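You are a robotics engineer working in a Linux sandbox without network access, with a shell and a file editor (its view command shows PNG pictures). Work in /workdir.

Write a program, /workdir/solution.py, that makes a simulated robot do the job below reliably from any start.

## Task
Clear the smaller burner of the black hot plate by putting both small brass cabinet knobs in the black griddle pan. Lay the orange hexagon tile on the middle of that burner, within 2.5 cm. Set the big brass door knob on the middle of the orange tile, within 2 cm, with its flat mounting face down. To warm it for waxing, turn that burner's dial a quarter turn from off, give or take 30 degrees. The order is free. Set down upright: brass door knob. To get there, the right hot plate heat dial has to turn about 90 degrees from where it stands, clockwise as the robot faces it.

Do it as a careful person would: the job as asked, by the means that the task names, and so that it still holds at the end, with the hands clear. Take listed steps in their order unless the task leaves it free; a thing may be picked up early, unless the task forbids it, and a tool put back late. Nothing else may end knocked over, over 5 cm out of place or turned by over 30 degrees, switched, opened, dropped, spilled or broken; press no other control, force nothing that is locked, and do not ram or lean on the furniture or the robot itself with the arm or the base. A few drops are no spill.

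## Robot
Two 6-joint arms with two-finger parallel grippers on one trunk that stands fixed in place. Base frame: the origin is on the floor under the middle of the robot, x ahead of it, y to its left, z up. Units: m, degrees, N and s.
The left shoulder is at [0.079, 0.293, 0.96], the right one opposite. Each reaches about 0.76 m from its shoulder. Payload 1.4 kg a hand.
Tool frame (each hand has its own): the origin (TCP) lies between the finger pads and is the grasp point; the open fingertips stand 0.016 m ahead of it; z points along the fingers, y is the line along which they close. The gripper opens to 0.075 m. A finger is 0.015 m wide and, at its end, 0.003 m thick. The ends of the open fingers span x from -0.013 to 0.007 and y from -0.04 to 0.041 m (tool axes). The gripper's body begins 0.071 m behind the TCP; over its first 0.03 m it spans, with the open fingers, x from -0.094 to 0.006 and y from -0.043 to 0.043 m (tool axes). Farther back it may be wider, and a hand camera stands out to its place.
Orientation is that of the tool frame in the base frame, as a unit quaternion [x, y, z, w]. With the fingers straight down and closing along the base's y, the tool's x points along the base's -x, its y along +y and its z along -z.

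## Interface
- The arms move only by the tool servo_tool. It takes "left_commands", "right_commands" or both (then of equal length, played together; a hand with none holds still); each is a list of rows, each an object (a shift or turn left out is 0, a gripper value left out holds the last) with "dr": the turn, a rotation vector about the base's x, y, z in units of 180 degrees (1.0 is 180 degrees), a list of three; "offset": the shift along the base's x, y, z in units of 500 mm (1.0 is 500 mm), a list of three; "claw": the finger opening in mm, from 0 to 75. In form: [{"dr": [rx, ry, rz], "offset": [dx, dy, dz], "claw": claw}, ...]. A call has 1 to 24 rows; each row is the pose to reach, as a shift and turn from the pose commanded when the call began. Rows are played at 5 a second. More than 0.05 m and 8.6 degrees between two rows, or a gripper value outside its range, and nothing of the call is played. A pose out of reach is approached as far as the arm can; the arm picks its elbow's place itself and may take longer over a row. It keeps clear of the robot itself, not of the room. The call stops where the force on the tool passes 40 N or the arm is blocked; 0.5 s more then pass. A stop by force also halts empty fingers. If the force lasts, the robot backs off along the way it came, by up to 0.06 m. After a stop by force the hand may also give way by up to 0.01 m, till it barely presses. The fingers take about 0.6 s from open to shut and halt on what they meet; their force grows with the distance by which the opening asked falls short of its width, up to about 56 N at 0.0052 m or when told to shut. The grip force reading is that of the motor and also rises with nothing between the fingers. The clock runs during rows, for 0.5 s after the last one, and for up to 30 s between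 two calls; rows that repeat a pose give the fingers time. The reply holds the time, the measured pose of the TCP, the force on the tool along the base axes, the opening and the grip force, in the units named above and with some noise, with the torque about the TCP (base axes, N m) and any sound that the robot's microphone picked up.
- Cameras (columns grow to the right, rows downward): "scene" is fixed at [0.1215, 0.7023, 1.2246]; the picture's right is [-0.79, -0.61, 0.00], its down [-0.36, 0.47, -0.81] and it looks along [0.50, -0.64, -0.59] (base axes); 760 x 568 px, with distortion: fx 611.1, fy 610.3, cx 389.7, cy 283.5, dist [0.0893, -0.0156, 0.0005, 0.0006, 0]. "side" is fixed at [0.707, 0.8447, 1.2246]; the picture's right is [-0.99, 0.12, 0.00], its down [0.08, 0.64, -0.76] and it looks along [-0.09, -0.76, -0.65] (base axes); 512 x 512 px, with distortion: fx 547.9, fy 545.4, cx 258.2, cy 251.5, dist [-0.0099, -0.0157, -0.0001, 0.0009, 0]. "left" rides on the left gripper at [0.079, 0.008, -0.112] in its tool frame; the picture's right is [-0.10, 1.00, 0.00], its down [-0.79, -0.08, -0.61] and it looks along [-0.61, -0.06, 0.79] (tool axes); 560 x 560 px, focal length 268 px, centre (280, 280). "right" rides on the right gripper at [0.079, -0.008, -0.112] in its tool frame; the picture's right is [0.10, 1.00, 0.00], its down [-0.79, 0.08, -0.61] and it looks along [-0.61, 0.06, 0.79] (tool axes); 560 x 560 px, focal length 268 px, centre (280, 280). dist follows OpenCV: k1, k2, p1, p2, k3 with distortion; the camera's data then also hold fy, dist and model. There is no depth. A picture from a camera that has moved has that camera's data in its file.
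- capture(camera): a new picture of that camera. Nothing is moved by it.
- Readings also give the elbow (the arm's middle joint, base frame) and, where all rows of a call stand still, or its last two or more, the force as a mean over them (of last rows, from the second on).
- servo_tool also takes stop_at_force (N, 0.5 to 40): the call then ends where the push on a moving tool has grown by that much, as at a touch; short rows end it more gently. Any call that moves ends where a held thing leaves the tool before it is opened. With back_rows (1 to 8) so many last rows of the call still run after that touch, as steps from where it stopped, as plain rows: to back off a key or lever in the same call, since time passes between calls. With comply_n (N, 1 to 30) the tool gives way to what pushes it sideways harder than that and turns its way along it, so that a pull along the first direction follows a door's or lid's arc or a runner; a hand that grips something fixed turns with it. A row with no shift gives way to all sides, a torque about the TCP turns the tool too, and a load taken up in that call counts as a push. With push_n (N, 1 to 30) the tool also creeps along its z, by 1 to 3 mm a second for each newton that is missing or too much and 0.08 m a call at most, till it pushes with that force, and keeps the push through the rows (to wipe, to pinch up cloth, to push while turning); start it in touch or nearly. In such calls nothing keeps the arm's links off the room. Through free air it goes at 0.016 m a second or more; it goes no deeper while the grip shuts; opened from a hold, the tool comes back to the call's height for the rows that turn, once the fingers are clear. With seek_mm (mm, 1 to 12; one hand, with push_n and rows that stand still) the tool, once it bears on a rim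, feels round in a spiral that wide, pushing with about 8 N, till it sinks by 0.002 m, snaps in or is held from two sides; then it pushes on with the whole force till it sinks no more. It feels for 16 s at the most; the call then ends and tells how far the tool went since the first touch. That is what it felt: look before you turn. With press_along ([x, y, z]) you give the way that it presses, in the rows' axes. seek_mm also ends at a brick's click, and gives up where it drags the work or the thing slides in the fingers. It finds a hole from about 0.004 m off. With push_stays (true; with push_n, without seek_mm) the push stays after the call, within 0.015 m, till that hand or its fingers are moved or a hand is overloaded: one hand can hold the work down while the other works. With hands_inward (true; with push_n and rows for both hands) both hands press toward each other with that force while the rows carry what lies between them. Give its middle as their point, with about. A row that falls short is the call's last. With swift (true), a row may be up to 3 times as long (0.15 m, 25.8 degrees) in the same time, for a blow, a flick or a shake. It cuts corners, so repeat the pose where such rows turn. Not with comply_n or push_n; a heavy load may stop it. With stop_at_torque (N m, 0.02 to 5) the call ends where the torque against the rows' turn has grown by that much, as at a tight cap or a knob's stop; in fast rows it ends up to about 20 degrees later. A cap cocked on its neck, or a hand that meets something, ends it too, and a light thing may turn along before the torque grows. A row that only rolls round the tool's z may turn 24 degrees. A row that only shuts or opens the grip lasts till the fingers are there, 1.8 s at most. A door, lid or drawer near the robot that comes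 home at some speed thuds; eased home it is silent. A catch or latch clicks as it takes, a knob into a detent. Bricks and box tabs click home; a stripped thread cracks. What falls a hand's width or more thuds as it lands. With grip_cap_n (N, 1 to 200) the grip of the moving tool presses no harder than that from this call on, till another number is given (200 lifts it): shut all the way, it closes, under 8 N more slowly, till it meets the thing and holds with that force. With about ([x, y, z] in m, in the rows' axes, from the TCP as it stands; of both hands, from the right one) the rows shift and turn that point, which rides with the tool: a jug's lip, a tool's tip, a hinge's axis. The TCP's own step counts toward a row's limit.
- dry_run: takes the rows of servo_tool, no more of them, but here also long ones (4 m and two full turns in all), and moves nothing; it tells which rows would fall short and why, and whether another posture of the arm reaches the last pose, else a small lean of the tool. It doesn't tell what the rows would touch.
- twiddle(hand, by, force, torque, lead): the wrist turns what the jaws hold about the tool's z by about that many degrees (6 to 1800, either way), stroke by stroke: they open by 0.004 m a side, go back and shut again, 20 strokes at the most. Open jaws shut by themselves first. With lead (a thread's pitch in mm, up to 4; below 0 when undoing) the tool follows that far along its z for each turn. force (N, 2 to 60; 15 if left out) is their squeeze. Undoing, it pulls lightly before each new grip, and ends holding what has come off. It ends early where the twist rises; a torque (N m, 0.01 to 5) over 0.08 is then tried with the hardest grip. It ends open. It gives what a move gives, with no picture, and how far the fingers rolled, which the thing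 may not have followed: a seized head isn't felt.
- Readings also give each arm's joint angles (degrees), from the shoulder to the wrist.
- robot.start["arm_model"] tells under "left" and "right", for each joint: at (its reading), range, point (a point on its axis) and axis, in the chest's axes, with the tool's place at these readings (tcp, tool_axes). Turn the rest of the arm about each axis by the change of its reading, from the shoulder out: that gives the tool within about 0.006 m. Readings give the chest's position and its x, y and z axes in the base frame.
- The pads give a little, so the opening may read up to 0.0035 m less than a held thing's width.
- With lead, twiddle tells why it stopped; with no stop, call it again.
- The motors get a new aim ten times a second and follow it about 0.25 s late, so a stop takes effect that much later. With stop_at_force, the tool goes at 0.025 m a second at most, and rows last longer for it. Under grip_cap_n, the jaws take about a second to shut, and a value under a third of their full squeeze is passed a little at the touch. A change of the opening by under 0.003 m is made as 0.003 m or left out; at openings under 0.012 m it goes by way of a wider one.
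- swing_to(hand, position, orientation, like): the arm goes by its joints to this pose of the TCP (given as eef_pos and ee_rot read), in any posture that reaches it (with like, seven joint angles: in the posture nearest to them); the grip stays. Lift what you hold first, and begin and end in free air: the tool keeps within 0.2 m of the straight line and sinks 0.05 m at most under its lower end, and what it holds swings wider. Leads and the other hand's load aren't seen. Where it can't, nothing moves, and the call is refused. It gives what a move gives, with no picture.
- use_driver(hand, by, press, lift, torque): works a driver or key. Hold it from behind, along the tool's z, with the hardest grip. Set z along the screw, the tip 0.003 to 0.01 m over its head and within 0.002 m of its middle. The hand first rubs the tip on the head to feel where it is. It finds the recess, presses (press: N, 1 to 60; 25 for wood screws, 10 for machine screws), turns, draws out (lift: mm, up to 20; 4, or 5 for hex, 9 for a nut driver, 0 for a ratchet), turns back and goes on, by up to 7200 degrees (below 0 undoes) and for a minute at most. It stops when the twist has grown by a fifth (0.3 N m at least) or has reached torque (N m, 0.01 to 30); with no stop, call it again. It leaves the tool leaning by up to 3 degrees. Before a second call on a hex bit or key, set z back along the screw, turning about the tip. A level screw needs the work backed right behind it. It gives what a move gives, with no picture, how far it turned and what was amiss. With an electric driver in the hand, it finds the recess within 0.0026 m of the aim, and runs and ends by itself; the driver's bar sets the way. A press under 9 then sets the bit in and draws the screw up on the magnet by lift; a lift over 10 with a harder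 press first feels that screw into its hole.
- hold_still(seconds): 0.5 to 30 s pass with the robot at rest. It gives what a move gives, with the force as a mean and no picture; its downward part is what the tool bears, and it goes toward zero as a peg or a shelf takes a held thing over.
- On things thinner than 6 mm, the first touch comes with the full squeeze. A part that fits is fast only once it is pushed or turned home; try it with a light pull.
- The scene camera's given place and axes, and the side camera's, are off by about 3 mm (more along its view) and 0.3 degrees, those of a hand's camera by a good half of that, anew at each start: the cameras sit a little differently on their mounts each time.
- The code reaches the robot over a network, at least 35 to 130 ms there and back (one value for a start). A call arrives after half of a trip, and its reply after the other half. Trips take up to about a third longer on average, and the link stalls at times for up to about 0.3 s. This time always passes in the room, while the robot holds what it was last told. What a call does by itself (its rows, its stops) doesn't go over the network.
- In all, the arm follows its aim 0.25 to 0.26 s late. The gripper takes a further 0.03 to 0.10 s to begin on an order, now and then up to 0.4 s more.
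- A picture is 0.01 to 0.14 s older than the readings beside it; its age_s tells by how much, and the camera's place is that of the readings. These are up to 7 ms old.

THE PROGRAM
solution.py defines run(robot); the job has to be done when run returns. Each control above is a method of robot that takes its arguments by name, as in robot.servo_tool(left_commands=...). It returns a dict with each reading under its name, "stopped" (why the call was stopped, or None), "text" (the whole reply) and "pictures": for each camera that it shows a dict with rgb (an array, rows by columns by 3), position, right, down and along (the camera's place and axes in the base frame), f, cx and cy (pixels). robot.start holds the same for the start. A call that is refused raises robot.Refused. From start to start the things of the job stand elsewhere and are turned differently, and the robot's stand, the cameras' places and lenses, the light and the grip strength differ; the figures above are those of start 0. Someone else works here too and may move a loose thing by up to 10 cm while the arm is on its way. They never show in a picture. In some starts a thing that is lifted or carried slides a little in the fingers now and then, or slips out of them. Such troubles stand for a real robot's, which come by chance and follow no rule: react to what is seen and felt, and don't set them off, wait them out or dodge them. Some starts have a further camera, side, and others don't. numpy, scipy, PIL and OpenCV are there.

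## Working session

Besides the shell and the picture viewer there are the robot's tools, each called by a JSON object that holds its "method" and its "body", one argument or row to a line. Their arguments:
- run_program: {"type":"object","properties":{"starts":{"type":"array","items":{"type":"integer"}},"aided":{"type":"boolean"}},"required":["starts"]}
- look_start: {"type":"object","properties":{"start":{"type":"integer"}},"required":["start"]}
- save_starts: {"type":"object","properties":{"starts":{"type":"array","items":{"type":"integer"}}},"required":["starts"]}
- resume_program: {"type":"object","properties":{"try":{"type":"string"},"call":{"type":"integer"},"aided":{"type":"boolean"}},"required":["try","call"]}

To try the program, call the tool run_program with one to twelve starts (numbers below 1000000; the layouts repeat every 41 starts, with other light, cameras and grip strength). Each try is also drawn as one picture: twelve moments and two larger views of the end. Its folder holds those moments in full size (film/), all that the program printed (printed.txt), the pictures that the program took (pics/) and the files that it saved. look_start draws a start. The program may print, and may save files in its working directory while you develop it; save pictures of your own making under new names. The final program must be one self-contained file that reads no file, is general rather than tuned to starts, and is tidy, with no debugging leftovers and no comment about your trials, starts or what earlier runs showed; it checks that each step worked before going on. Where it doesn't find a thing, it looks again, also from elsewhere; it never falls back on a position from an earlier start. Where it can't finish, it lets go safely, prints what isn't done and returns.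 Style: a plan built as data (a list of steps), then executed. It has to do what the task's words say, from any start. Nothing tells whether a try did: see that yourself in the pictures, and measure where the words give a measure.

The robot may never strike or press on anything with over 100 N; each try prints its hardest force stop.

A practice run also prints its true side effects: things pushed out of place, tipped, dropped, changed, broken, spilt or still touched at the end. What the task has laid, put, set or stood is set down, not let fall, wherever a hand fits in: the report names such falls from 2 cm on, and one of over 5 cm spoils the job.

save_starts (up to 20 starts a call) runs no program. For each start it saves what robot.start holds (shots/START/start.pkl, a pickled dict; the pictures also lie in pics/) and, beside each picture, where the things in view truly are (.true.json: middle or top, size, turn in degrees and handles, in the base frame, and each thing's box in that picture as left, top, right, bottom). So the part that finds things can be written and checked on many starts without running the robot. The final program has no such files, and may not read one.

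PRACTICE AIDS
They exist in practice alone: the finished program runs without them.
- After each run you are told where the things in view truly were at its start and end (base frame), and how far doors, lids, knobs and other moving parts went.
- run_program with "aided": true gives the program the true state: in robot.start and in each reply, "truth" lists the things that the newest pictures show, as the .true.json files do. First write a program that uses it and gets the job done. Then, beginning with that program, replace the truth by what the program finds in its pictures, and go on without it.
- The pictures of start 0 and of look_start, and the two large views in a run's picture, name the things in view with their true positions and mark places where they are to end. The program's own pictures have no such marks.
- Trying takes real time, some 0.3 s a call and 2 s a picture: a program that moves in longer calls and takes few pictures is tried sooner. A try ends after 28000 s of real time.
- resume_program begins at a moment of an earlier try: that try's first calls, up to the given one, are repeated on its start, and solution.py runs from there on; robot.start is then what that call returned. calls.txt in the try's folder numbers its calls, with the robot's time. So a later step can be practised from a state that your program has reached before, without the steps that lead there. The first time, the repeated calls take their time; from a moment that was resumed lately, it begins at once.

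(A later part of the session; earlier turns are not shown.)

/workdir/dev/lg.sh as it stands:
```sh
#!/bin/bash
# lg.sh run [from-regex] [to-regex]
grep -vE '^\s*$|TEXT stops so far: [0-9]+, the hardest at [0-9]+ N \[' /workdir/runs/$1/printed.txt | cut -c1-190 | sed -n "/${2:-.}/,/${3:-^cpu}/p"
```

```bash
cd /workdir/dev; ./lg.sh 042_start28 | cut -c1-220 | head -170
```

```text
      [0] TRUE cabinet knob [0.438, -0.396, 0.527] 135.0 0
      [0] TRUE cabinet knob [0.495, -0.424, 0.527] 135.0 0
      [0] TRUE griddle pan [0.638, -0.331, 0.537] -75.0 0
      [0] TRUE hexagon floor tile [0.198, -0.509, 0.493] 135.0 0
      [0] TRUE brass door knob [0.252, -0.655, 0.472] 119.0 0
      [0] TRUE hot plate [0.548, -0.35, 0.477] -135.0 0
      [0] TRUE finish nail box [0.198, -0.509, 0.465] 135.0 0
   [4] survey True [ 463.7 -441.4  441.4] -45.0 pan [-20.  239.9] corner [-240.1 -416.5] [ 0.1 -0.  -0.  -3.1  0.9  0.8] [-0.1  0.   0.  -2.2 -0.5  3.6]
   [5] travel left c0.1 h10 p90 i12 err [0.1 0.3 1.8]
   [6] travel right c0.0 h-32 p80 i322 err [-2.5  0.5 -0.3]
   [8] travel right c0.1 h-10 p90 i12 err [ 1.1 -0.   0.6]
   [10] travel left c1.0 h-57 p60 i304 err [-0.1  1.1 -2.7]
   [11] survey True [ 464.2 -440.5  442.5] -45.0 pan [-20.5 239.5] corner [-240.3 -417.6] [ 0.1 -0.  -0.1 -3.   0.9  0.7] [-0.3  0.1  0.1 -2.4 -1.   3.5]
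   [11] observe ['right', 'left', 'scene', 'side'] tile e[-0.2 -3.6  0.5] door e[-0.  -3.7  0. ] firs e[0.  0.  0.5] seco e[ 0.5 -0.2  0.5]
   [14] observe ['left', 'scene', 'side'] tile e[-0.7 -1.5  0.5] door e[-0.2 -1.9  0. ] firs e[0.2 0.  0.5] seco e[0.2 0.1 0.5]
Next: one cabinet knob in the pan
   [16] travel left c0.1 h10 p90 i12 err [-0.   0.4  1.5]
   [17] travel right c0.0 h-13 p56 i0 err [-3.9  1.1 -3.6]
   [18] aim first cabinet knob e[-0.1 -0.1  0.5] shift [-0.5 -4.   0.2] off [-0.2  0.2  0.2 -1.7 -1.   3.8]
   [20] aim first cabinet knob e[-0.3 -0.1  0.5] shift [-0.4 -4.5  0.6] off [-0.2  0.2  0.1 -1.6 -0.9  3.7]
   [21] settle [-0.4  1.4  0. ] sag [-0.1 -0.1 -0.   0.  -0.3 -0.1]
   [22] grip [36.   6.5] 0.037 err [ 1.1 -0.1 -0. ] F [0.9, 0.5, -1.6]
   [22] settle [-1.1  0.1  0. ] sag [-0.1 -0.1 -0.   0.  -0.3 -0.1]
   [23] grip [32.   6.5] 0.0329 err [ 0.9 -0.6 -0.1] F [0.1, -0.4, -1.4]
      [24] TEXT stopped in row 4 (right hand): the held thing left the tool; the commanded pose is now the measured one [-13.8, 79.3, 0.0, 110.8, -42.9, 90.3, -4.7] [0.4366, -0.3971, 0.5314]
Trouble: the right arm was stopped: stopped in row 4 (right hand): the held thing left the tool; the commanded pose is now the measured one
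   [25] grip [47.8] 0.0478 err [ 0.1  0.1 -0.2] F [0.0, -0.2, 0.0]
   [28] travel right c0.0 h-31 p80 i322 err [-1.   1.6  0.8]
   [29] update 0.56 True [-0.3  0.2  0.2 -2.  -1.   3.6]
   [31] observe ['right', 'scene', 'side'] tile e[-0.4 -4.9  0.4] door e[-1.3 -3.8  0. ] firs e[ 0.2 -0.9  0.5] seco e[-0.1 -0.4  0.5]
Next: one cabinet knob in the pan
   [32] travel right c0.0 h-13 p56 i0 err [ 0.3 -0.1 -2.8]
   [33] aim first cabinet knob e[ 0.2 -0.9  0.5] shift [ 0.2 -1.5  0.4] off [-0.4  0.1 -0.1 -1.6 -1.   3.6]
   [35] aim first cabinet knob e[ 0.1 -0.9  0.4] shift [-0.3 -3.5  0.6] off [-0.3  0.2 -0.  -1.5 -1.   3.6]
   [36] settle [-0.4  1.2  0.3] sag [-0.  -0.3  0.2 -0.2 -0.6 -0.4]
   [37] grip [36.   6.5] 0.0367 err [-1.4  0.8 -0.3] F [0.5, -0.9, -0.9]
   [38] settle [ 0.7 -0.   0.3] sag [-0.  -0.3  0.2 -0.2 -0.5 -0.4]
   [39] grip [32.   6.5] 0.0327 err [ 0.4  0.4 -0. ] F [-0.9, -0.6, -1.5]
      [40] TEXT stopped in row 4 (right hand): the held thing left the tool; the commanded pose is now the measured one [-13.7, 79.2, 0.0, 111.2, -43.3, 90.5, -4.5] [0.4357, -0.3968, 0.532]
Trouble: the right arm was stopped: stopped in row 4 (right hand): the held thing left the tool; the commanded pose is now the measured one
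   [41] grip [47.5] 0.0475 err [ 0.  -0.6 -0.2] F [0.2, -0.8, -0.2]
   [44] travel right c0.0 h-31 p80 i322 err [-0.3 -0.9 -0.3]
   [45] update 0.55 True [-0.4  0.2  0.1 -1.9 -1.1  3.5]
   [47] observe ['right', 'scene', 'side'] tile e[-0.7 -4.9  0.3] door e[-0.9 -3.9  0. ] firs e[ 0.3 -1.3  0.5] seco e[-0.3 -1.2  0.5]
Next: one cabinet knob in the pan
   [48] travel right c0.0 h-14 p56 i0 err [-0.4  0.2 -0.5]
   [49] aim first cabinet knob e[ 0.3 -1.3  0.5] shift [ 0.2 -1.   0.4] off [-0.5  0.1 -0.2 -1.5 -1.   3.5]
   [51] aim first cabinet knob e[ 0.2 -1.3  0.5] shift [-0.1 -2.   0.5] off [-0.4  0.1 -0.3 -1.3 -1.1  3.4]
   [53] settle [0.4 0.4 0.6] sag [ 0.1 -0.6  0.4 -0.2 -0.6 -0.5]
   [54] grip [36.   6.5] 0.0367 err [-2.5  1.2 -1.4] F [0.1, -0.6, -2.5]
   [55] settle [ 0.9 -0.   0.6] sag [ 0.1 -0.6  0.4 -0.3 -0.6 -0.5]
   [56] grip [32.   6.5] 0.0327 err [-0.5  0.4  0.1] F [0.8, -0.8, -1.7]
   [57] grip [28.   6.5] 0.0273 err [-0.7  0.7 -0.2] F [-0.6, -0.4, -1.5]
   [58] grip [24.   6.5] 0.0281 err [-0.1  0.5  0.1] F [0.5, -0.4, -0.6]
   [59] grip [ 0. 18.] 0.0278 err [-0.9  0.6 -0.2] F [-0.2, 0.0, 0.7]
   [60] took first cabinet knob [-2.  -0.  10.1] w 0.0278 err [-0.4 -0.1  1.3]
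   [61] travel right c0.0 h2 p56 i0 err [-1.5  1.2  0.1]
      [62] TRUE cabinet knob [0.591, -0.282, 0.556] 153.0 1
   [62] held [-2.  -0.  10.1] -> [-2.  -0.   8.1] turn [ 0. -0. -0.] before e[-0.1 -2.1 -0.2] after e[-0.8 -2.9  1.4] w 0.0278
   [65] settle [-1.   0.5  0.1] sag [-0.1 -0.2  0.1 -0.4 -0.6 -0.4]
   [67] grip [50.] 0.05 err [ 4.4 -0.9  4.4] F [-1.8, -1.1, 1.5]
      [70] TRUE cabinet knob [0.6, -0.281, 0.532] 154.0 0
   [72] observe ['right', 'scene', 'side'] tile e[-1.5 -0.5  0.2] door e[-1.7 -0.3  0. ] firs e[ 0.5 -0.4 -0. ] seco e[ 0.4 -0.4  0.5]
Next: both cabinet knobs in the pan
   [73] travel right c0.0 h-15 p56 i0 err [-0.7 -0.7  0.2]
   [74] aim second cabinet knob e[ 0.4 -0.4  0.5] shift [-1.2 -3.4 -0.5] off [-0.5  0.1  0.  -1.4 -1.1  3.4]
   [76] aim second cabinet knob e[ 0.4 -0.4  0.5] shift [-1.2 -3.9 -0.7] off [-0.5  0.1 -0.  -1.4 -1.1  3.5]
   [77] settle [-0.8  0.9 -0.3] sag [ 0.1 -0.3 -0.  -0.1 -0.6 -0.5]
   [78] grip [36.   6.5] 0.037 err [1.9 0.2 0.9] F [-0.7, -0.5, -0.4]
   [79] settle [-1.2 -0.2 -0.6] sag [ 0.1 -0.3 -0.  -0.1 -0.6 -0.5]
   [80] grip [32.   6.5] 0.0308 err [ 0.8 -0.1  0.5] F [-1.8, 1.1, 1.6]
   [81] grip [28.   6.5] 0.0281 err [0.9 0.1 0.5] F [-0.6, -0.3, 1.3]
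   [82] grip [24.   6.5] 0.0281 err [0.9 0.1 0.5] F [-0.7, -0.5, -0.1]
   [83] grip [ 0. 18.] 0.0278 err [ 1.  -0.1  0.5] F [-1.2, 0.2, 0.5]
   [84] took second cabinet knob [ 1.1 -0.   9.4] w 0.0278 err [ 0.   0.1 -0.5]
   [85] travel right c0.0 h8 p56 i0 err [0.2 1.4 0.8]
      [86] TRUE cabinet knob [0.617, -0.223, 0.558] 159.0 0
   [86] held [ 1.1 -0.   9.4] -> [0.1 0.  9.4] turn [-0.  0. -0.] before e[ 0.5 -1.1 -1.1] after e[ 1.  -0.4 -0.6] w 0.0278
   [87] settle [ 0.9 -0.8 -0.1] sag [ 0.  -0.2 -0.1 -0.4 -0.6 -0.6]
   [89] grip [50.] 0.05 err [2.2 0.1 2. ] F [-0.8, -0.1, 1.1]
      [92] TRUE cabinet knob [0.619, -0.221, 0.532] 159.0 0
   [94] observe ['right', 'scene', 'side'] tile e[-1.8 -0.9  0.2] door e[-1.7 -0.3  0. ] firs e[ 0.8 -0.7 -0. ] seco e[-0.3 -0.3 -0. ]
Next: the tile on the burner
   [96] travel right c4.2 h178 p45 i186 err [ 0.7 -1.3 -1.9]
   [97] aim tile e[-1.8 -0.7  0.1] shift [-1.4 -3.9  3.4] off [-0.5  0.2  0.  -2.7 -1.3  3. ]
   [98] settle [-0.1  0.2  0.9] sag [ 0.3 -0.7  1.  -0.8 -0.2 -0.3]
   [101] settle [-5.9  3.4 -1.3] sag [-0.1 -0.7  1.  -1.2  0.6 -0.4]
   [104] grip [  0. 200.] 0.0 err [-2.5 -1.5 -2.8] F [1.4, -0.8, -1.8]
Trouble: the fingers did not get hold of the tile
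   [105] travel right c0.0 h-32 p80 i322 err [-4.  -2.9  0.5]
      [106] TRUE hexagon floor tile [0.175, -0.519, 0.493] 144.0 0
      [106] TRUE finish nail box [0.194, -0.514, 0.465] 130.0 0
   [106] update 0.53 True [-0.7  0.2  0.  -2.  -0.8  3.5]
   [108] observe ['right', 'scene', 'side'] tile e[-0.7 -3.9  0.1] door e[-0.9 -2.3  0. ] firs e[ 0.9 -0.6 -0. ] seco e[ 0.5 -0.8 -0. ]
Next: the tile drawn over an edge
   [109] travel right c4.4 h-52 p75 i20 err [-1.3 -3.6 -0. ]
   [110] aim tile e[-0.5 -3.8  0.1] shift [-1.3  2.7 -0.9] off [-0.4  0.3  0.5 -1.6 -1.2  3.5]
   [113] settle [0.5 0.2 0.8] sag [ 0.2 -0.5  0.7 -0.4 -0.2 -0.1]
      [114] TEXT stopped in row 8 (right hand): the force on the tool passed its limit at 40 N (the readings are from after the stop); the commanded pose is now the measured one [-59.5, 80.4
Trouble: the right arm was stopped: stopped in row 8 (right hand): the force on the tool passed its limit at 40 N (the readings are from after the stop); the commanded pose is now the measur
   [115] grip [65.1] 0.0651 err [-1.3 -1.8  0.1] F [-0.3, -0.4, 1.1]
   [118] travel right c0.0 h-32 p80 i322 err [-2.4  3.6 -1.1]
   [119] update 0.52 True [-0.5  0.3  0.3 -2.2 -0.9  3.6]
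   [121] observe ['right', 'scene', 'side'] tile e[-0.8 -3.4  0.1] door e[-0.7 -2.8  0. ] firs e[ 1.1 -0.5 -0. ] seco e[ 0.7 -0.7 -0. ]
Next: the tile drawn over an edge
   [122] travel right c4.5 h-52 p75 i20 err [ 1.  -2.7 -0.7]
   [123] aim tile e[-0.7 -3.4 -0. ] shift [-1.3  2.7 -0.9] off [-0.4  0.4  0.6 -1.9 -1.2  3.5]
   [126] settle [ 0.6 -0.9  0. ] sag [ 0.2 -0.7  0.6 -0.3 -0.2 -0. ]
      [127] TEXT stopped in row 8 (right hand): the force on the tool passed its limit at 40 N (the readings are from after the stop); the commanded pose is now the measured one [-59.6, 80.4
Trouble: the right arm was stopped: stopped in row 8 (right hand): the force on the tool passed its limit at 40 N (the readings are from after the stop); the commanded pose is now the measur
   [128] grip [65.1] 0.0651 err [-0.7 -1.2 -0.1] F [-0.6, 0.8, 0.6]
   [131] travel right c0.0 h-32 p80 i322 err [-1.2  2.7 -1.6]
   [132] update 0.52 True [-0.4  0.3  0.4 -2.4 -0.9  3.7]
   [134] observe ['right', 'scene', 'side'] tile e[-0.4 -3.   0. ] door e[-0.6 -2.8  0. ] firs e[ 0.8 -0.  -0. ] seco e[ 0.7 -0.6 -0. ]
Next: the tile drawn over an edge
   [135] travel right c4.5 h-52 p75 i20 err [ 0.4 -1.7 -2.2]
   [136] aim tile e[-0.3 -3.  -0. ] shift [-1.7  3.3 -1.2] off [-0.4  0.5  0.7 -2.  -1.1  3.6]
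   [138] settle [-0.   0.9  0.8] sag [ 0.3 -0.7  0.6  0.  -0.1  0.1]
      [139] TEXT stopped in row 8 (right hand): the force on the tool passed its limit at 40 N (the readings are from after the stop); the commanded pose is now the measured one [-59.5, 80.4
Trouble: the right arm was stopped: stopped in row 8 (right hand): the force on the tool passed its limit at 40 N (the readings are from after the stop); the commanded pose is now the measur
   [140] grip [65.1] 0.0651 err [-0.1 -0.8 -0.2] F [0.2, -0.4, 1.0]
   [143] travel right c0.0 h-32 p80 i322 err [-1.9  3.5 -0.6]
   [144] update 0.55 True [-0.4  0.4  0.5 -2.5 -0.8  3.8]
   [146] observe ['right', 'scene', 'side'] tile e[-0.6 -3.3 -0. ] door e[-0.5 -2.7  0. ] firs e[ 0.5 -0.3 -0. ] seco e[ 0.4 -0.2 -0. ]
Next: the tile drawn over an edge
   [147] travel right c4.5 h-52 p75 i20 err [-0.1 -1.3 -1.7]
   [148] aim tile e[-0.6 -3.3 -0.1] shift [-1.2  3.2 -1.1] off [-0.4  0.5  0.7 -2.1 -1.1  3.6]
   [153] settle [ 1.6 -1.5  1.2] sag [ 0.3 -0.7  0.2  0.4 -0.1  0.2]
      [154] TEXT stopped in row 8 (right hand): the force on the tool passed its limit at 40 N (the readings are from after the stop); the commanded pose is now the measured one [-59.5, 80.4
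Trouble: the right arm was stopped: stopped in row 8 (right hand): the force on the tool passed its limit at 40 N (the readings are from after the stop); the commanded pose is now the measur
   [155] grip [65.1] 0.0651 err [-1.1 -0.4 -0.1] F [0.0, -0.5, 2.0]
   [158] travel right c0.0 h-32 p80 i322 err [-2.4  3.4 -0.8]
   [159] update 0.51 True [-0.4  0.4  0.5 -2.5 -0.7  3.8]
   [161] observe ['right', 'scene', 'side'] tile e[-0.2 -3.6 -0.1] door e[-0.4 -2.7  0. ] firs e[ 0.5 -0.3 -0. ] seco e[ 1.2  0.5 -0. ]
Next: the tile drawn over an edge
   [162] travel right c4.5 h-52 p75 i20 err [-0.5 -0.3 -2.7]
   [163] aim tile e[-0.1 -3.6 -0.1] shift [-1.2  3.2 -1.1] off [-0.3  0.5  0.8 -2.2 -1.1  3.7]
   [168] settle [ 1.1 -2.7  1.6] sag [ 0.4 -0.7  0.   0.4 -0.2  0.3]
      [169] TEXT stopped in row 8 (right hand): the force on the tool passed its limit at 40 N (the readings are from after the stop); the commanded pose is now the measured one [-59.3, 80.4
Trouble: the right arm was stopped: stopped in row 8 (right hand): the force on the tool passed its limit at 40 N (the readings are from after the stop); the commanded pose is now the measur
   [170] grip [65.1] 0.0648 err [-0.4 -0.9  0. ] F [0.3, -0.3, 0.9]
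   [173] travel right c0.0 h-32 p80 i322 err [-1.   4.5 -0.1]
   [174] update 0.53 True [-0.3  0.4  0.6 -2.6 -0.8  3.9]
   [176] observe ['right', 'scene', 'side'] tile e[-0.1 -4.3 -0.1] door e[-0.7 -3.   0. ] firs e[ 0.6 -0.3 -0. ] seco e[ 0.9  0.2 -0. ]
Next: the tile drawn over an edge
   [177] travel right c4.6 h-52 p75 i20 err [-0.5 -4.6 -2.9]
   [178] aim tile e[-0.1 -4.3 -0.2] shift [-1.2  3.2 -1. ] off [-0.3  0.6  0.8 -2.2 -1.   3.7]
   [180] settle [0.6 0.4 1.1] sag [ 0.4 -0.7 -0.1  0.5 -0.1  0.5]
      [185] TRUE hexagon floor tile [0.176, -0.511, 0.493] 142.0 0
      [185] TRUE finish nail box [0.192, -0.51, 0.465] 131.0 0
   [187] observe ['right', 'scene', 'side'] tile e[-2.2 -3.4 -0.2] door e[-1.  -1.9  0. ] firs e[-0.1  0.5 -0. ] seco e[-0.2  0.6 -0. ]
Next: the tile drawn over an edge
   [188] travel right c4.3 h-134 p75 i20 err [-1.9  2.1 -0.5]
   [189] aim tile e[-2.2 -3.4 -0.2] shift [ 1.4 -1.7  0.2] off [-0.2  0.5  0.6 -2.2 -1.8  3.5]
   [194] settle [2.  0.5 0.9] sag [ 0.4 -0.7 -0.1  0.8  0.4  0.7]
      [199] TRUE hexagon floor tile [0.189, -0.499, 0.493] 149.0 0
   [201] observe ['right', 'scene', 'side'] tile e[-1.3 -2.4 -0.2] door e[ 2.2 -3.   0. ] firs e[-0.2  0.5 -0. ] seco e[-0.2  0.6 -0. ]
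Next: the tile drawn over an edge
   [202] travel right c4.2 h-48 p75 i20 err [-2.3  3.4 -0.6]
   [203] aim tile e[-1.3 -2.4 -0.2] shift [ 0.8 -0.7  0.4] off [-0.4  0.3  0.7 -1.9 -1.   3.5]
   [208] settle [-0.8  0.1  0.7] sag [ 0.1 -0.7 -0.1  0.7 -0.2  0.4]
      [209] TEXT stopped in row 8 (right hand): the force on the tool passed its limit at 40 N (the readings are from after the stop); the commanded pose is now the measured one [-54.5, 80.6
Trouble: the right arm was stopped: stopped in row 8 (right hand): the force on the tool passed its limit at 40 N (the readings are from after the stop); the commanded pose is now the measur
   [210] grip [65.1] 0.0651 err [ 0.8  0.2 -0.1] F [0.1, 0.0, 2.5]
   [213] travel right c0.0 h-32 p80 i322 err [-0.6  2.5 -0. ]
   [214] update 0.53 True [-0.4  0.3  0.7 -2.7 -0.8  3.8]
   [216] observe ['right', 'scene', 'side'] tile e[-0.9 -3.5 -0.2] door e[-0.7 -3.   0. ] firs e[ 0.5 -0.3 -0. ] seco e[ 0.5 -0.2 -0. ]
   [217] travel right c0.1 h-10 p90 i12 err [-2.9  4.5  2.7]
   [219] observe ['scene', 'side'] tile e[-2.  -1.  -0.2] door e[-1.4 -1.6  0. ] firs e[-0.2  0.4 -0. ] seco e[-0.2  0.5 -0. ]
Not done: the tile drawn over an edge; the tile on the burner; the tile on the burner's middle; the door knob upright on the tile's middle; the dial a quarter turn from off
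```

```bash
cd /workdir/runs/042_start28; ls . pics | head -120 | tr '\n' ' '; sed -n '108,118p' calls.txt | cut -c1-300; grep -n "TEXT stopped in row 8" printed.txt | head -3 | cut -c1-500
```

```text
.: calls.txt film film.png pics printed.txt solution.py upd.pkl v012.jpg v018.jpg v020.jpg v029.jpg v033.jpg v035.jpg v045.jpg v049.jpg v051.jpg v062.jpg v070.jpg v074.jpg v076.jpg v086.jpg v092.jpg v097.jpg v106.jpg v110.jpg v119.jpg v123.jpg v132.jpg v136.jpg v144.jpg v148.jpg v159.jpg v163.jpg v174.jpg v178.jpg v185.jpg v189.jpg v199.jpg v203.jpg v214.jpg  pics: 000_left.json 000_left.png 000_right.json 000_right.png 000_scene.json 000_scene.png 000_side.json 000_side.png 001_scene.json 001_scene.png 002_side.json 002_side.png 003_left.json 003_left.png 004_right.json 004_right.png 008_right.json 008_right.png 014_left.json 014_left.png 015_left.json 015_left.png 017_scene.json 017_scene.png 018_side.json 018_side.png 024_right.json 024_right.png 026_right.json 026_right.png 038_right.json 038_right.png 039_scene.json 039_scene.png 040_side.json 040_side.png 043_right.json 043_right.png 045_right.json 045_right.png 058_right.json 058_right.png 059_scene.json 059_scene.png 060_side.json 060_side.png 063_right.json 063_right.png 065_right.json 065_right.png 078_right.json 078_right.png 088_right.json 088_right.png 089_scene.json 089_scene.png 090_side.json 090_side.png 093_right.json 093_right.png 095_right.json 095_right.png 107_right.json 107_right.png 114_right.json 114_right.png 115_scene.json 115_scene.png 116_side.json 116_side.png 119_right.json 119_right.png 130_right.json 130_right.png 131_scene.json 131_scene.png 132_side.json 108 233.7 s capture
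109 239.7 s servo_tool
110 239.8 s capture
111 243.2 s servo_tool
112 244.1 s servo_tool
113 245.1 s servo_tool
114 247.4 s servo_tool
115 249.0 s servo_tool
116 251.2 s servo_tool
117 253.8 s servo_tool
118 256.0 s servo_tool
99:      [114] TEXT stopped in row 8 (right hand): the force on the tool passed its limit at 40 N (the readings are from after the stop); the commanded pose is now the measured one [-59.5, 80.4, 0.0, 113.7, -28.5, 89.1, -11.3] [0.2055, -0.5587, 0.508]
109:      [127] TEXT stopped in row 8 (right hand): the force on the tool passed its limit at 40 N (the readings are from after the stop); the commanded pose is now the measured one [-59.6, 80.4, 0.0, 113.3, -27.9, 88.8, -11.4] [0.2057, -0.5597, 0.5081]
119:      [139] TEXT stopped in row 8 (right hand): the force on the tool passed its limit at 40 N (the readings are from after the stop); the commanded pose is now the measured one [-59.5, 80.4, 0.0, 113.9, -28.4, 88.8, -11.2] [0.205, -0.5567, 0.5082]
```

View /workdir/runs/042_start28/film.png

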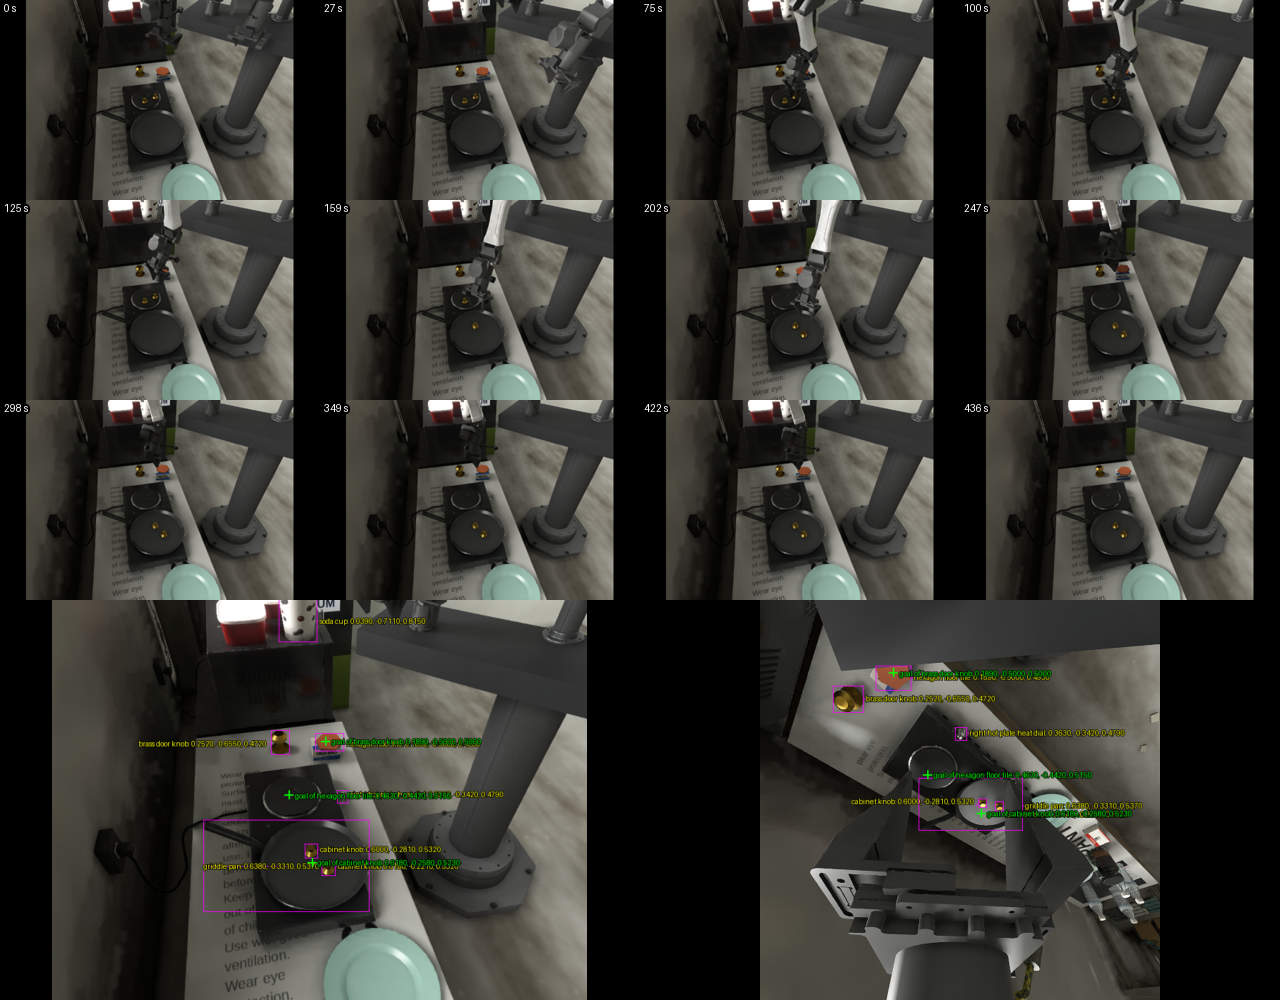

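```bash
cd /workdir/runs/042_start28; python -c "
import cv2,numpy as np
a=[cv2.resize(cv2.imread(f'v{n}.jpg'),(640,640)) for n in ('097','106','110','189')]
cv2.imwrite('/tmp/m.jpg',np.vstack([np.hstack(a[:2]),np.hstack(a[2:])]))"; cat /workdir/dev/p6.py /workdir/dev/p3.py
```

```text
# ---------------------------------------------------------------- the loose things

BOX_HALF, BOX_HEIGHT, BOX_BAND = (0.045, 0.03), 0.05, 0.013
TILE_CORNER, TILE_FLAT, TILE_THICKNESS = 0.045, 0.039, 0.007


def lathe(*profile):
    """Convex pieces of a round thing, from (radius, height) pairs."""
    return np.array([np.r_[circle(*low), circle(*high)] for low, high in zip(profile, profile[1:])])


@dataclass(eq=False)
class Thing:
    """A loose thing: how it looks, and its middle and axes as last seen."""
    name: str
    colour: str
    pieces: np.ndarray
    middle: np.ndarray = None
    axes: np.ndarray = None

    def __post_init__(self):
        self.radius, self.height = self.pieces[..., 0].max(), np.ptp(self.pieces[..., 2])
        self.pieces = self.pieces - (self.pieces[..., 2].max() - self.height / 2) * Z

    def seen(self):
        return self.middle is not None

    def rise(self, axes):
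        """How high the middle is above what the thing rests on."""
        return self.height / 2 if abs(axes[2, 2]) > 0.7 else self.radius

    def base(self):
        return self.middle - self.rise(self.axes) * Z

    def solid(self):
        radius = self.radius if abs(self.axes[2, 2]) > 0.7 else np.hypot(self.radius, self.height / 2)
        return Solid(self.middle, (radius,), self.middle[2] + self.rise(self.axes))

    def area(self, view, middle):
        """Roughly how many pixels it fills where nothing hides it."""
        return 1.2 * self.radius * self.height * (view.focal[0] / np.linalg.norm(middle - view.eye)) ** 2

    def overlap(self, view, middle, axes):
        """Of the pixels that it would fill in that pose: the evidence for it, those of its colour, those in sight."""
        pixels = view.pixels(middle + self.pieces @ axes.T)
        low = np.maximum(pixels.min((0, 1)) - 2, 0).astype(int)
        high = np.minimum(pixels.max((0, 1)) + 3, view.size).astype(int)
        if pixels.min() < -9e3 or np.any(high <= low):
            return np.zeros(3)
        mask = np.zeros((high - low)[::-1], np.uint8)
        for piece in (pixels - low) * 16:
            cv2.fillConvexPoly(mask, cv2.convexHull(piece.astype(np.int32)), 255, cv2.LINE_AA, 4)
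        window = np.s_[low[1]:high[1], low[0]:high[0]]
        colour, plain = view.colours[self.colour][window] * mask / 255, view.plain[window] * (mask / 255)
        return np.array([colour.sum() - 0.4 * plain.sum(), colour.sum(), colour.sum() + plain.sum()])

    def fit(self, views, pose_of, units):
        """The pose pose_of(values), for values near 0, in which it shows best, and the evidence for that pose."""
        def evidence(values):
            return sum(self.overlap(view, *pose_of(values))[0] / area for view, area in zip(views, areas))

        values = np.zeros(len(units))
        areas = [self.area(view, pose_of(values)[0]) for view in views]
        best = evidence(values)
        for size in (8, 4, 2, 1, 0.5):
            for _ in range(4):
                trials = values + size * np.r_[np.diag(units), -np.diag(units)]
                scores = [evidence(trial) for trial in trials]
                if max(scores) <= best:
                    break
                values, best = trials[np.argmax(scores)], max(scores)
        return pose_of(values), best

    def fit_resting(self, views, middle, axes):
        """The same for a thing that may only have slid and turned on its support."""
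        units = [0.001, 0.001] if self.colour == "brass" and abs(axes[2, 2]) > 0.7 else [0.001, 0.001, 2.0]
        return self.fit(views, lambda values: (middle + [*values[:2], 0], turn(2, sum(values[2:])) @ axes), units)

    def share(self, views, middle, axes):
        """Which share of it shows its colour, as far as it is in sight, in the picture that shows it best."""
        return max(coloured / (seen + 25) for _, coloured, seen in (self.overlap(view, middle, axes) for view in views))

    def screen(self, view, solids):
        """Leave those pixels out of a picture in which one of the solids stands before the thing."""
        size = np.hypot(self.radius, self.height / 2) + 0.01
        points = self.middle + grid(*[np.linspace(-size, size, 41)] * 2) @ square_to(self.middle - view.eye)
        hidden = ~in_sight(points, view.eye, [solid for solid in solids if solid.top > self.base()[2] + 0.004])
        reach = 1 + 0.08 * size * view.focal[0] / np.linalg.norm(self.middle - view.eye)
        for pixel in view.pixels(points[hidden]):
            cv2.circle(view.plain, np.int32(pixel), int(reach), 0, -1)

    def erase(self, views):
        """Take the thing out of the pictures' colour maps, so that it is not found twice."""
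        for view in views:
            mask = np.zeros_like(view.free)
            for piece in view.pixels(self.middle + self.pieces @ self.axes.T):
                if piece.min() > -9e3:
                    cv2.fillConvexPoly(mask, cv2.convexHull(piece.astype(np.int32)), 1)
            kept = 1 - cv2.dilate(mask, np.ones((7, 7), np.uint8))
            view.colours[self.colour] *= kept
            view.plain *= kept


def make_things():
    knob = lathe((0.0125, 0), (0.015, 0.0045), (0.006, 0.0125), (0.005, 0.021), (0.009, 0.025))
    return [Thing("tile", "orange", np.r_[circle(TILE_CORNER, 0, 6), circle(TILE_CORNER, TILE_THICKNESS, 6)][None]),
            Thing("door knob", "brass", lathe((0.031, 0), (0.031, 0.005), (0.012, 0.012), (0.011, 0.03), (0.024, 0.041),
                                              (0.027, 0.05), (0.016, 0.064))),
            Thing("first cabinet knob", "brass", knob), Thing("second cabinet knob", "brass", knob)]


def find(thing, views, solids, heights=()):
    """Search pictures for a thing that rests on one of the solids or at one of the heights. Returns its pose."""
    places = []
    for view in views:
        count, _, stats, centres = cv2.connectedComponentsWithStats(np.uint8(view.colours[thing.colour] > 0.5))
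        for centre in centres[1:][stats[1:, cv2.CC_STAT_AREA] > 12]:
            for top in {solid.top for solid in solids} | set(heights):
                place = view.at_height(centre, top + thing.height / 2)
                under = support(solids, place)
                if under == top or top in heights and 0 < under < top:
                    places.append(place)
    places.sort(key=lambda place: -sum(thing.overlap(view, place, np.eye(3))[0] / thing.area(view, place) for view in views))
    distinct = [place for index, place in enumerate(places)
                if all(np.linalg.norm(place - other) > 0.008 for other in places[:index])]
    fits = [thing.fit_resting(views, place, np.eye(3)) for place in distinct[:4]]
    if fits:
        pose, _ = max(fits, key=lambda fit: fit[1])
        return pose, thing.share(views, *pose)
    return None, 0


def find_box(tile, views, box):
    """The box under the tile, by the blue band along the foot of its long sides.

    Unless the pictures clearly say otherwise, it is where it was last seen, or else under the tile's middle.
    """
    along, up = np.r_[grid(np.linspace(-0.9, 0.9, 10), [-1, 1]), grid([-1, 1], np.linspace(-0.5, 0.5, 10))].T
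    inner, outer = (np.stack([along * (BOX_HALF[0] + margin), 0 * up + BOX_HALF[1], BOX_BAND / 2 + up * (BOX_BAND / 2 + margin)], 1)
                    for margin in (-0.003, 0.003))
    foot, shifts = np.r_[tile.base() - BOX_HEIGHT * Z, 0], np.linspace(-0.042, 0.042, 29)
    likely = foot + grid([0], [0], [0], np.arange(180))
    if box and box.rim_distance(tile.middle) < 0:
        likely = np.array([[*box.centre, box.heading]])
    poses = np.r_[likely, foot + grid(shifts, shifts, [0], np.arange(0, 180, 4))]
    scores = 14.0 * (np.arange(len(poses)) < len(likely))
    for view in views:
        averted = (level(poses[:, 3] + 90) * (view.eye - poses[:, :3])).sum(1) < 0
        facing = poses + np.outer(averted, [0, 0, 0, 180])
        for rim, sign in ((inner, 1), (outer, -1)):
            scores += sign * view.sample(view.blue * view.free, view.pixels(placed(rim, facing))).sum(1)
    best = poses[scores.argmax()]
    return Solid(best[:3], BOX_HALF, tile.base()[2], best[3])


def read_dial(view, foot, heading):
    """How far the dial's fin is turned clockwise from upright (-45 to 135), and how clearly it shows (0 to 1)."""
    axis, right = turn(2, heading) @ DIAL_AXIS, level(heading - 90)
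    across, up = np.meshgrid(*[np.linspace(-0.012, 0.012, 49)] * 2)
    pixels = view.pixels(foot - 0.012 * axis + across[..., None] * right + up[..., None] * np.cross(right, axis))
    face = cv2.remap(view.tone, pixels.astype(np.float32), None, cv2.INTER_LINEAR)
    upward, rightward = np.gradient(cv2.GaussianBlur(face, (0, 0), 1.5))
    slope = (rightward + 1j * upward) * (np.hypot(across, up) < 0.011) * view.sample(view.free, pixels)
    ways = slope ** 2 / (np.abs(slope) + 0.02)
    return (45 - np.degrees(np.angle(ways.sum())) / 2) % 180 - 45, np.abs(ways.sum()) / (np.abs(ways).sum() + 1)


# ---------------------------------------------------------------- clearance

BEAM_MIDDLE, BEAM_HALF = np.array([0.0, 0.0, 0.824]), np.array([0.15, 0.42, 0.028])


def hand_balls(opening):
    """Balls (x, y, z, radius; tool axes) that cover the hand, its camera first, with the room they should keep."""
    body = [(0.086, 0.0, -0.122, 0.021), (0.02, 0.0, -0.12, 0.01), (0.05, 0.0, -0.12, 0.01)]
    body += [(-0.044, 0.0, z, 0.036) for z in (-0.11, -0.15, -0.185)]
    body += [(x, y, z, 0.005) for x in (0.006, -0.044, -0.094) for y in (-0.043, 0, 0.043) for z in (-0.071, -0.09)]
    finger = np.array([(x, y, 0.016 - back, 0.04 * back) for back in (0.0, 0.012, 0.025, 0.04, 0.058, 0.076)
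                       for x in (0.006, -0.008 - back / 2, -0.008 - back) for y in (0, 0.003 + 0.28 * back)])
    finger[:, 1] += opening / 2
    return np.r_[body, finger, finger * [1, -1, 1, 1]]


@dataclass
class Solid:
    """An upright box (two half sizes), cylinder (one) or tube (with a hollow) that the arms keep clear of."""
    centre: np.ndarray
    half: tuple
    top: float
    heading: float = 0.0
    hollow: float = 0.0

    def rim_distance(self, points):
        """The level distance of points from the outline, below 0 inside."""
        local = (points - self.centre) @ turn(2, self.heading)[:, :2]
        if len(self.half) == 2:
            over = np.abs(local) - self.half
            return np.linalg.norm(np.maximum(over, 0), axis=-1) + np.minimum(over.max(-1), 0)
        radius = np.linalg.norm(local, axis=-1)
        return np.maximum(radius - self.half[0], self.hollow - radius) if self.hollow else radius - self.half[0]

    def distance(self, points):
        aside, above = self.rim_distance(points), points[..., 2] - self.top
        return np.hypot(np.maximum(aside, 0), np.maximum(above, 0)) + np.minimum(np.maximum(aside, above), 0)


def arm_balls(base, joints, balls):
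    """The middles and radii of the balls on the tool, then of those that cover the arm up to the elbow."""
    _, elbow, wrist, knuckle, axes = skeleton(base, joints)
    tool = (knuckle + axes @ WRIST_TO_TCP)[..., None, :] + balls[:, :3] @ np.swapaxes(axes, -1, -2)
    links = [(wrist + knuckle) / 2] + [wrist + (elbow - wrist) * part for part in np.linspace(0, 1, 5)]
    return np.concatenate([tool, np.stack(links, -2)], -2), np.r_[balls[:, 3], 0.045, 0.052, 0.04, 0.044, 0.052, 0.065]


def clearance(base, joints, balls, solids):
    """The least room between the arm, with these balls on its tool, and the solids."""
    points, radii = arm_balls(base, joints, balls)
    return np.min([(solid.distance(points) - radii).min(-1) for solid in solids], axis=0)


def body_clearance(base, joints, balls):
    """The least room to the beam that bears the arms, and between the hand's camera and the upper arm."""
    points, radii = arm_balls(base, joints, balls)
    beam = np.linalg.norm(np.maximum(np.abs(points - BEAM_MIDDLE) - BEAM_HALF, 0), axis=-1) - radii
    shoulder, elbow = skeleton(base, joints)[:2]
    upper_arm = np.linalg.norm(np.linspace(shoulder, elbow, 9) - points[..., 0, :], axis=-1).min(0) - 0.058
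    return np.minimum(beam.min(-1), upper_arm)


def support(solids, points):
    """The height of the highest solid under points."""
    return np.max([np.where(solid.rim_distance(points) < 0, solid.top, -1) for solid in solids], axis=0)


def even(solids, spots, radius):
    """Whether the support is at one height for that far round each spot."""
    return (support(solids, spots[:, None] + circle(radius)) == support(solids, spots)[:, None]).all(1)


def in_sight(points, eye, solids):
    """Which points none of the solids hides from an eye."""
    way = eye - points
    rays = points + np.arange(0.01, 0.3, 0.01)[:, None, None] / np.maximum(np.linalg.norm(way, axis=-1, keepdims=True), 0.3) * way
    return np.min([solid.distance(rays).min(0) for solid in solids], axis=0) > -0.002
```

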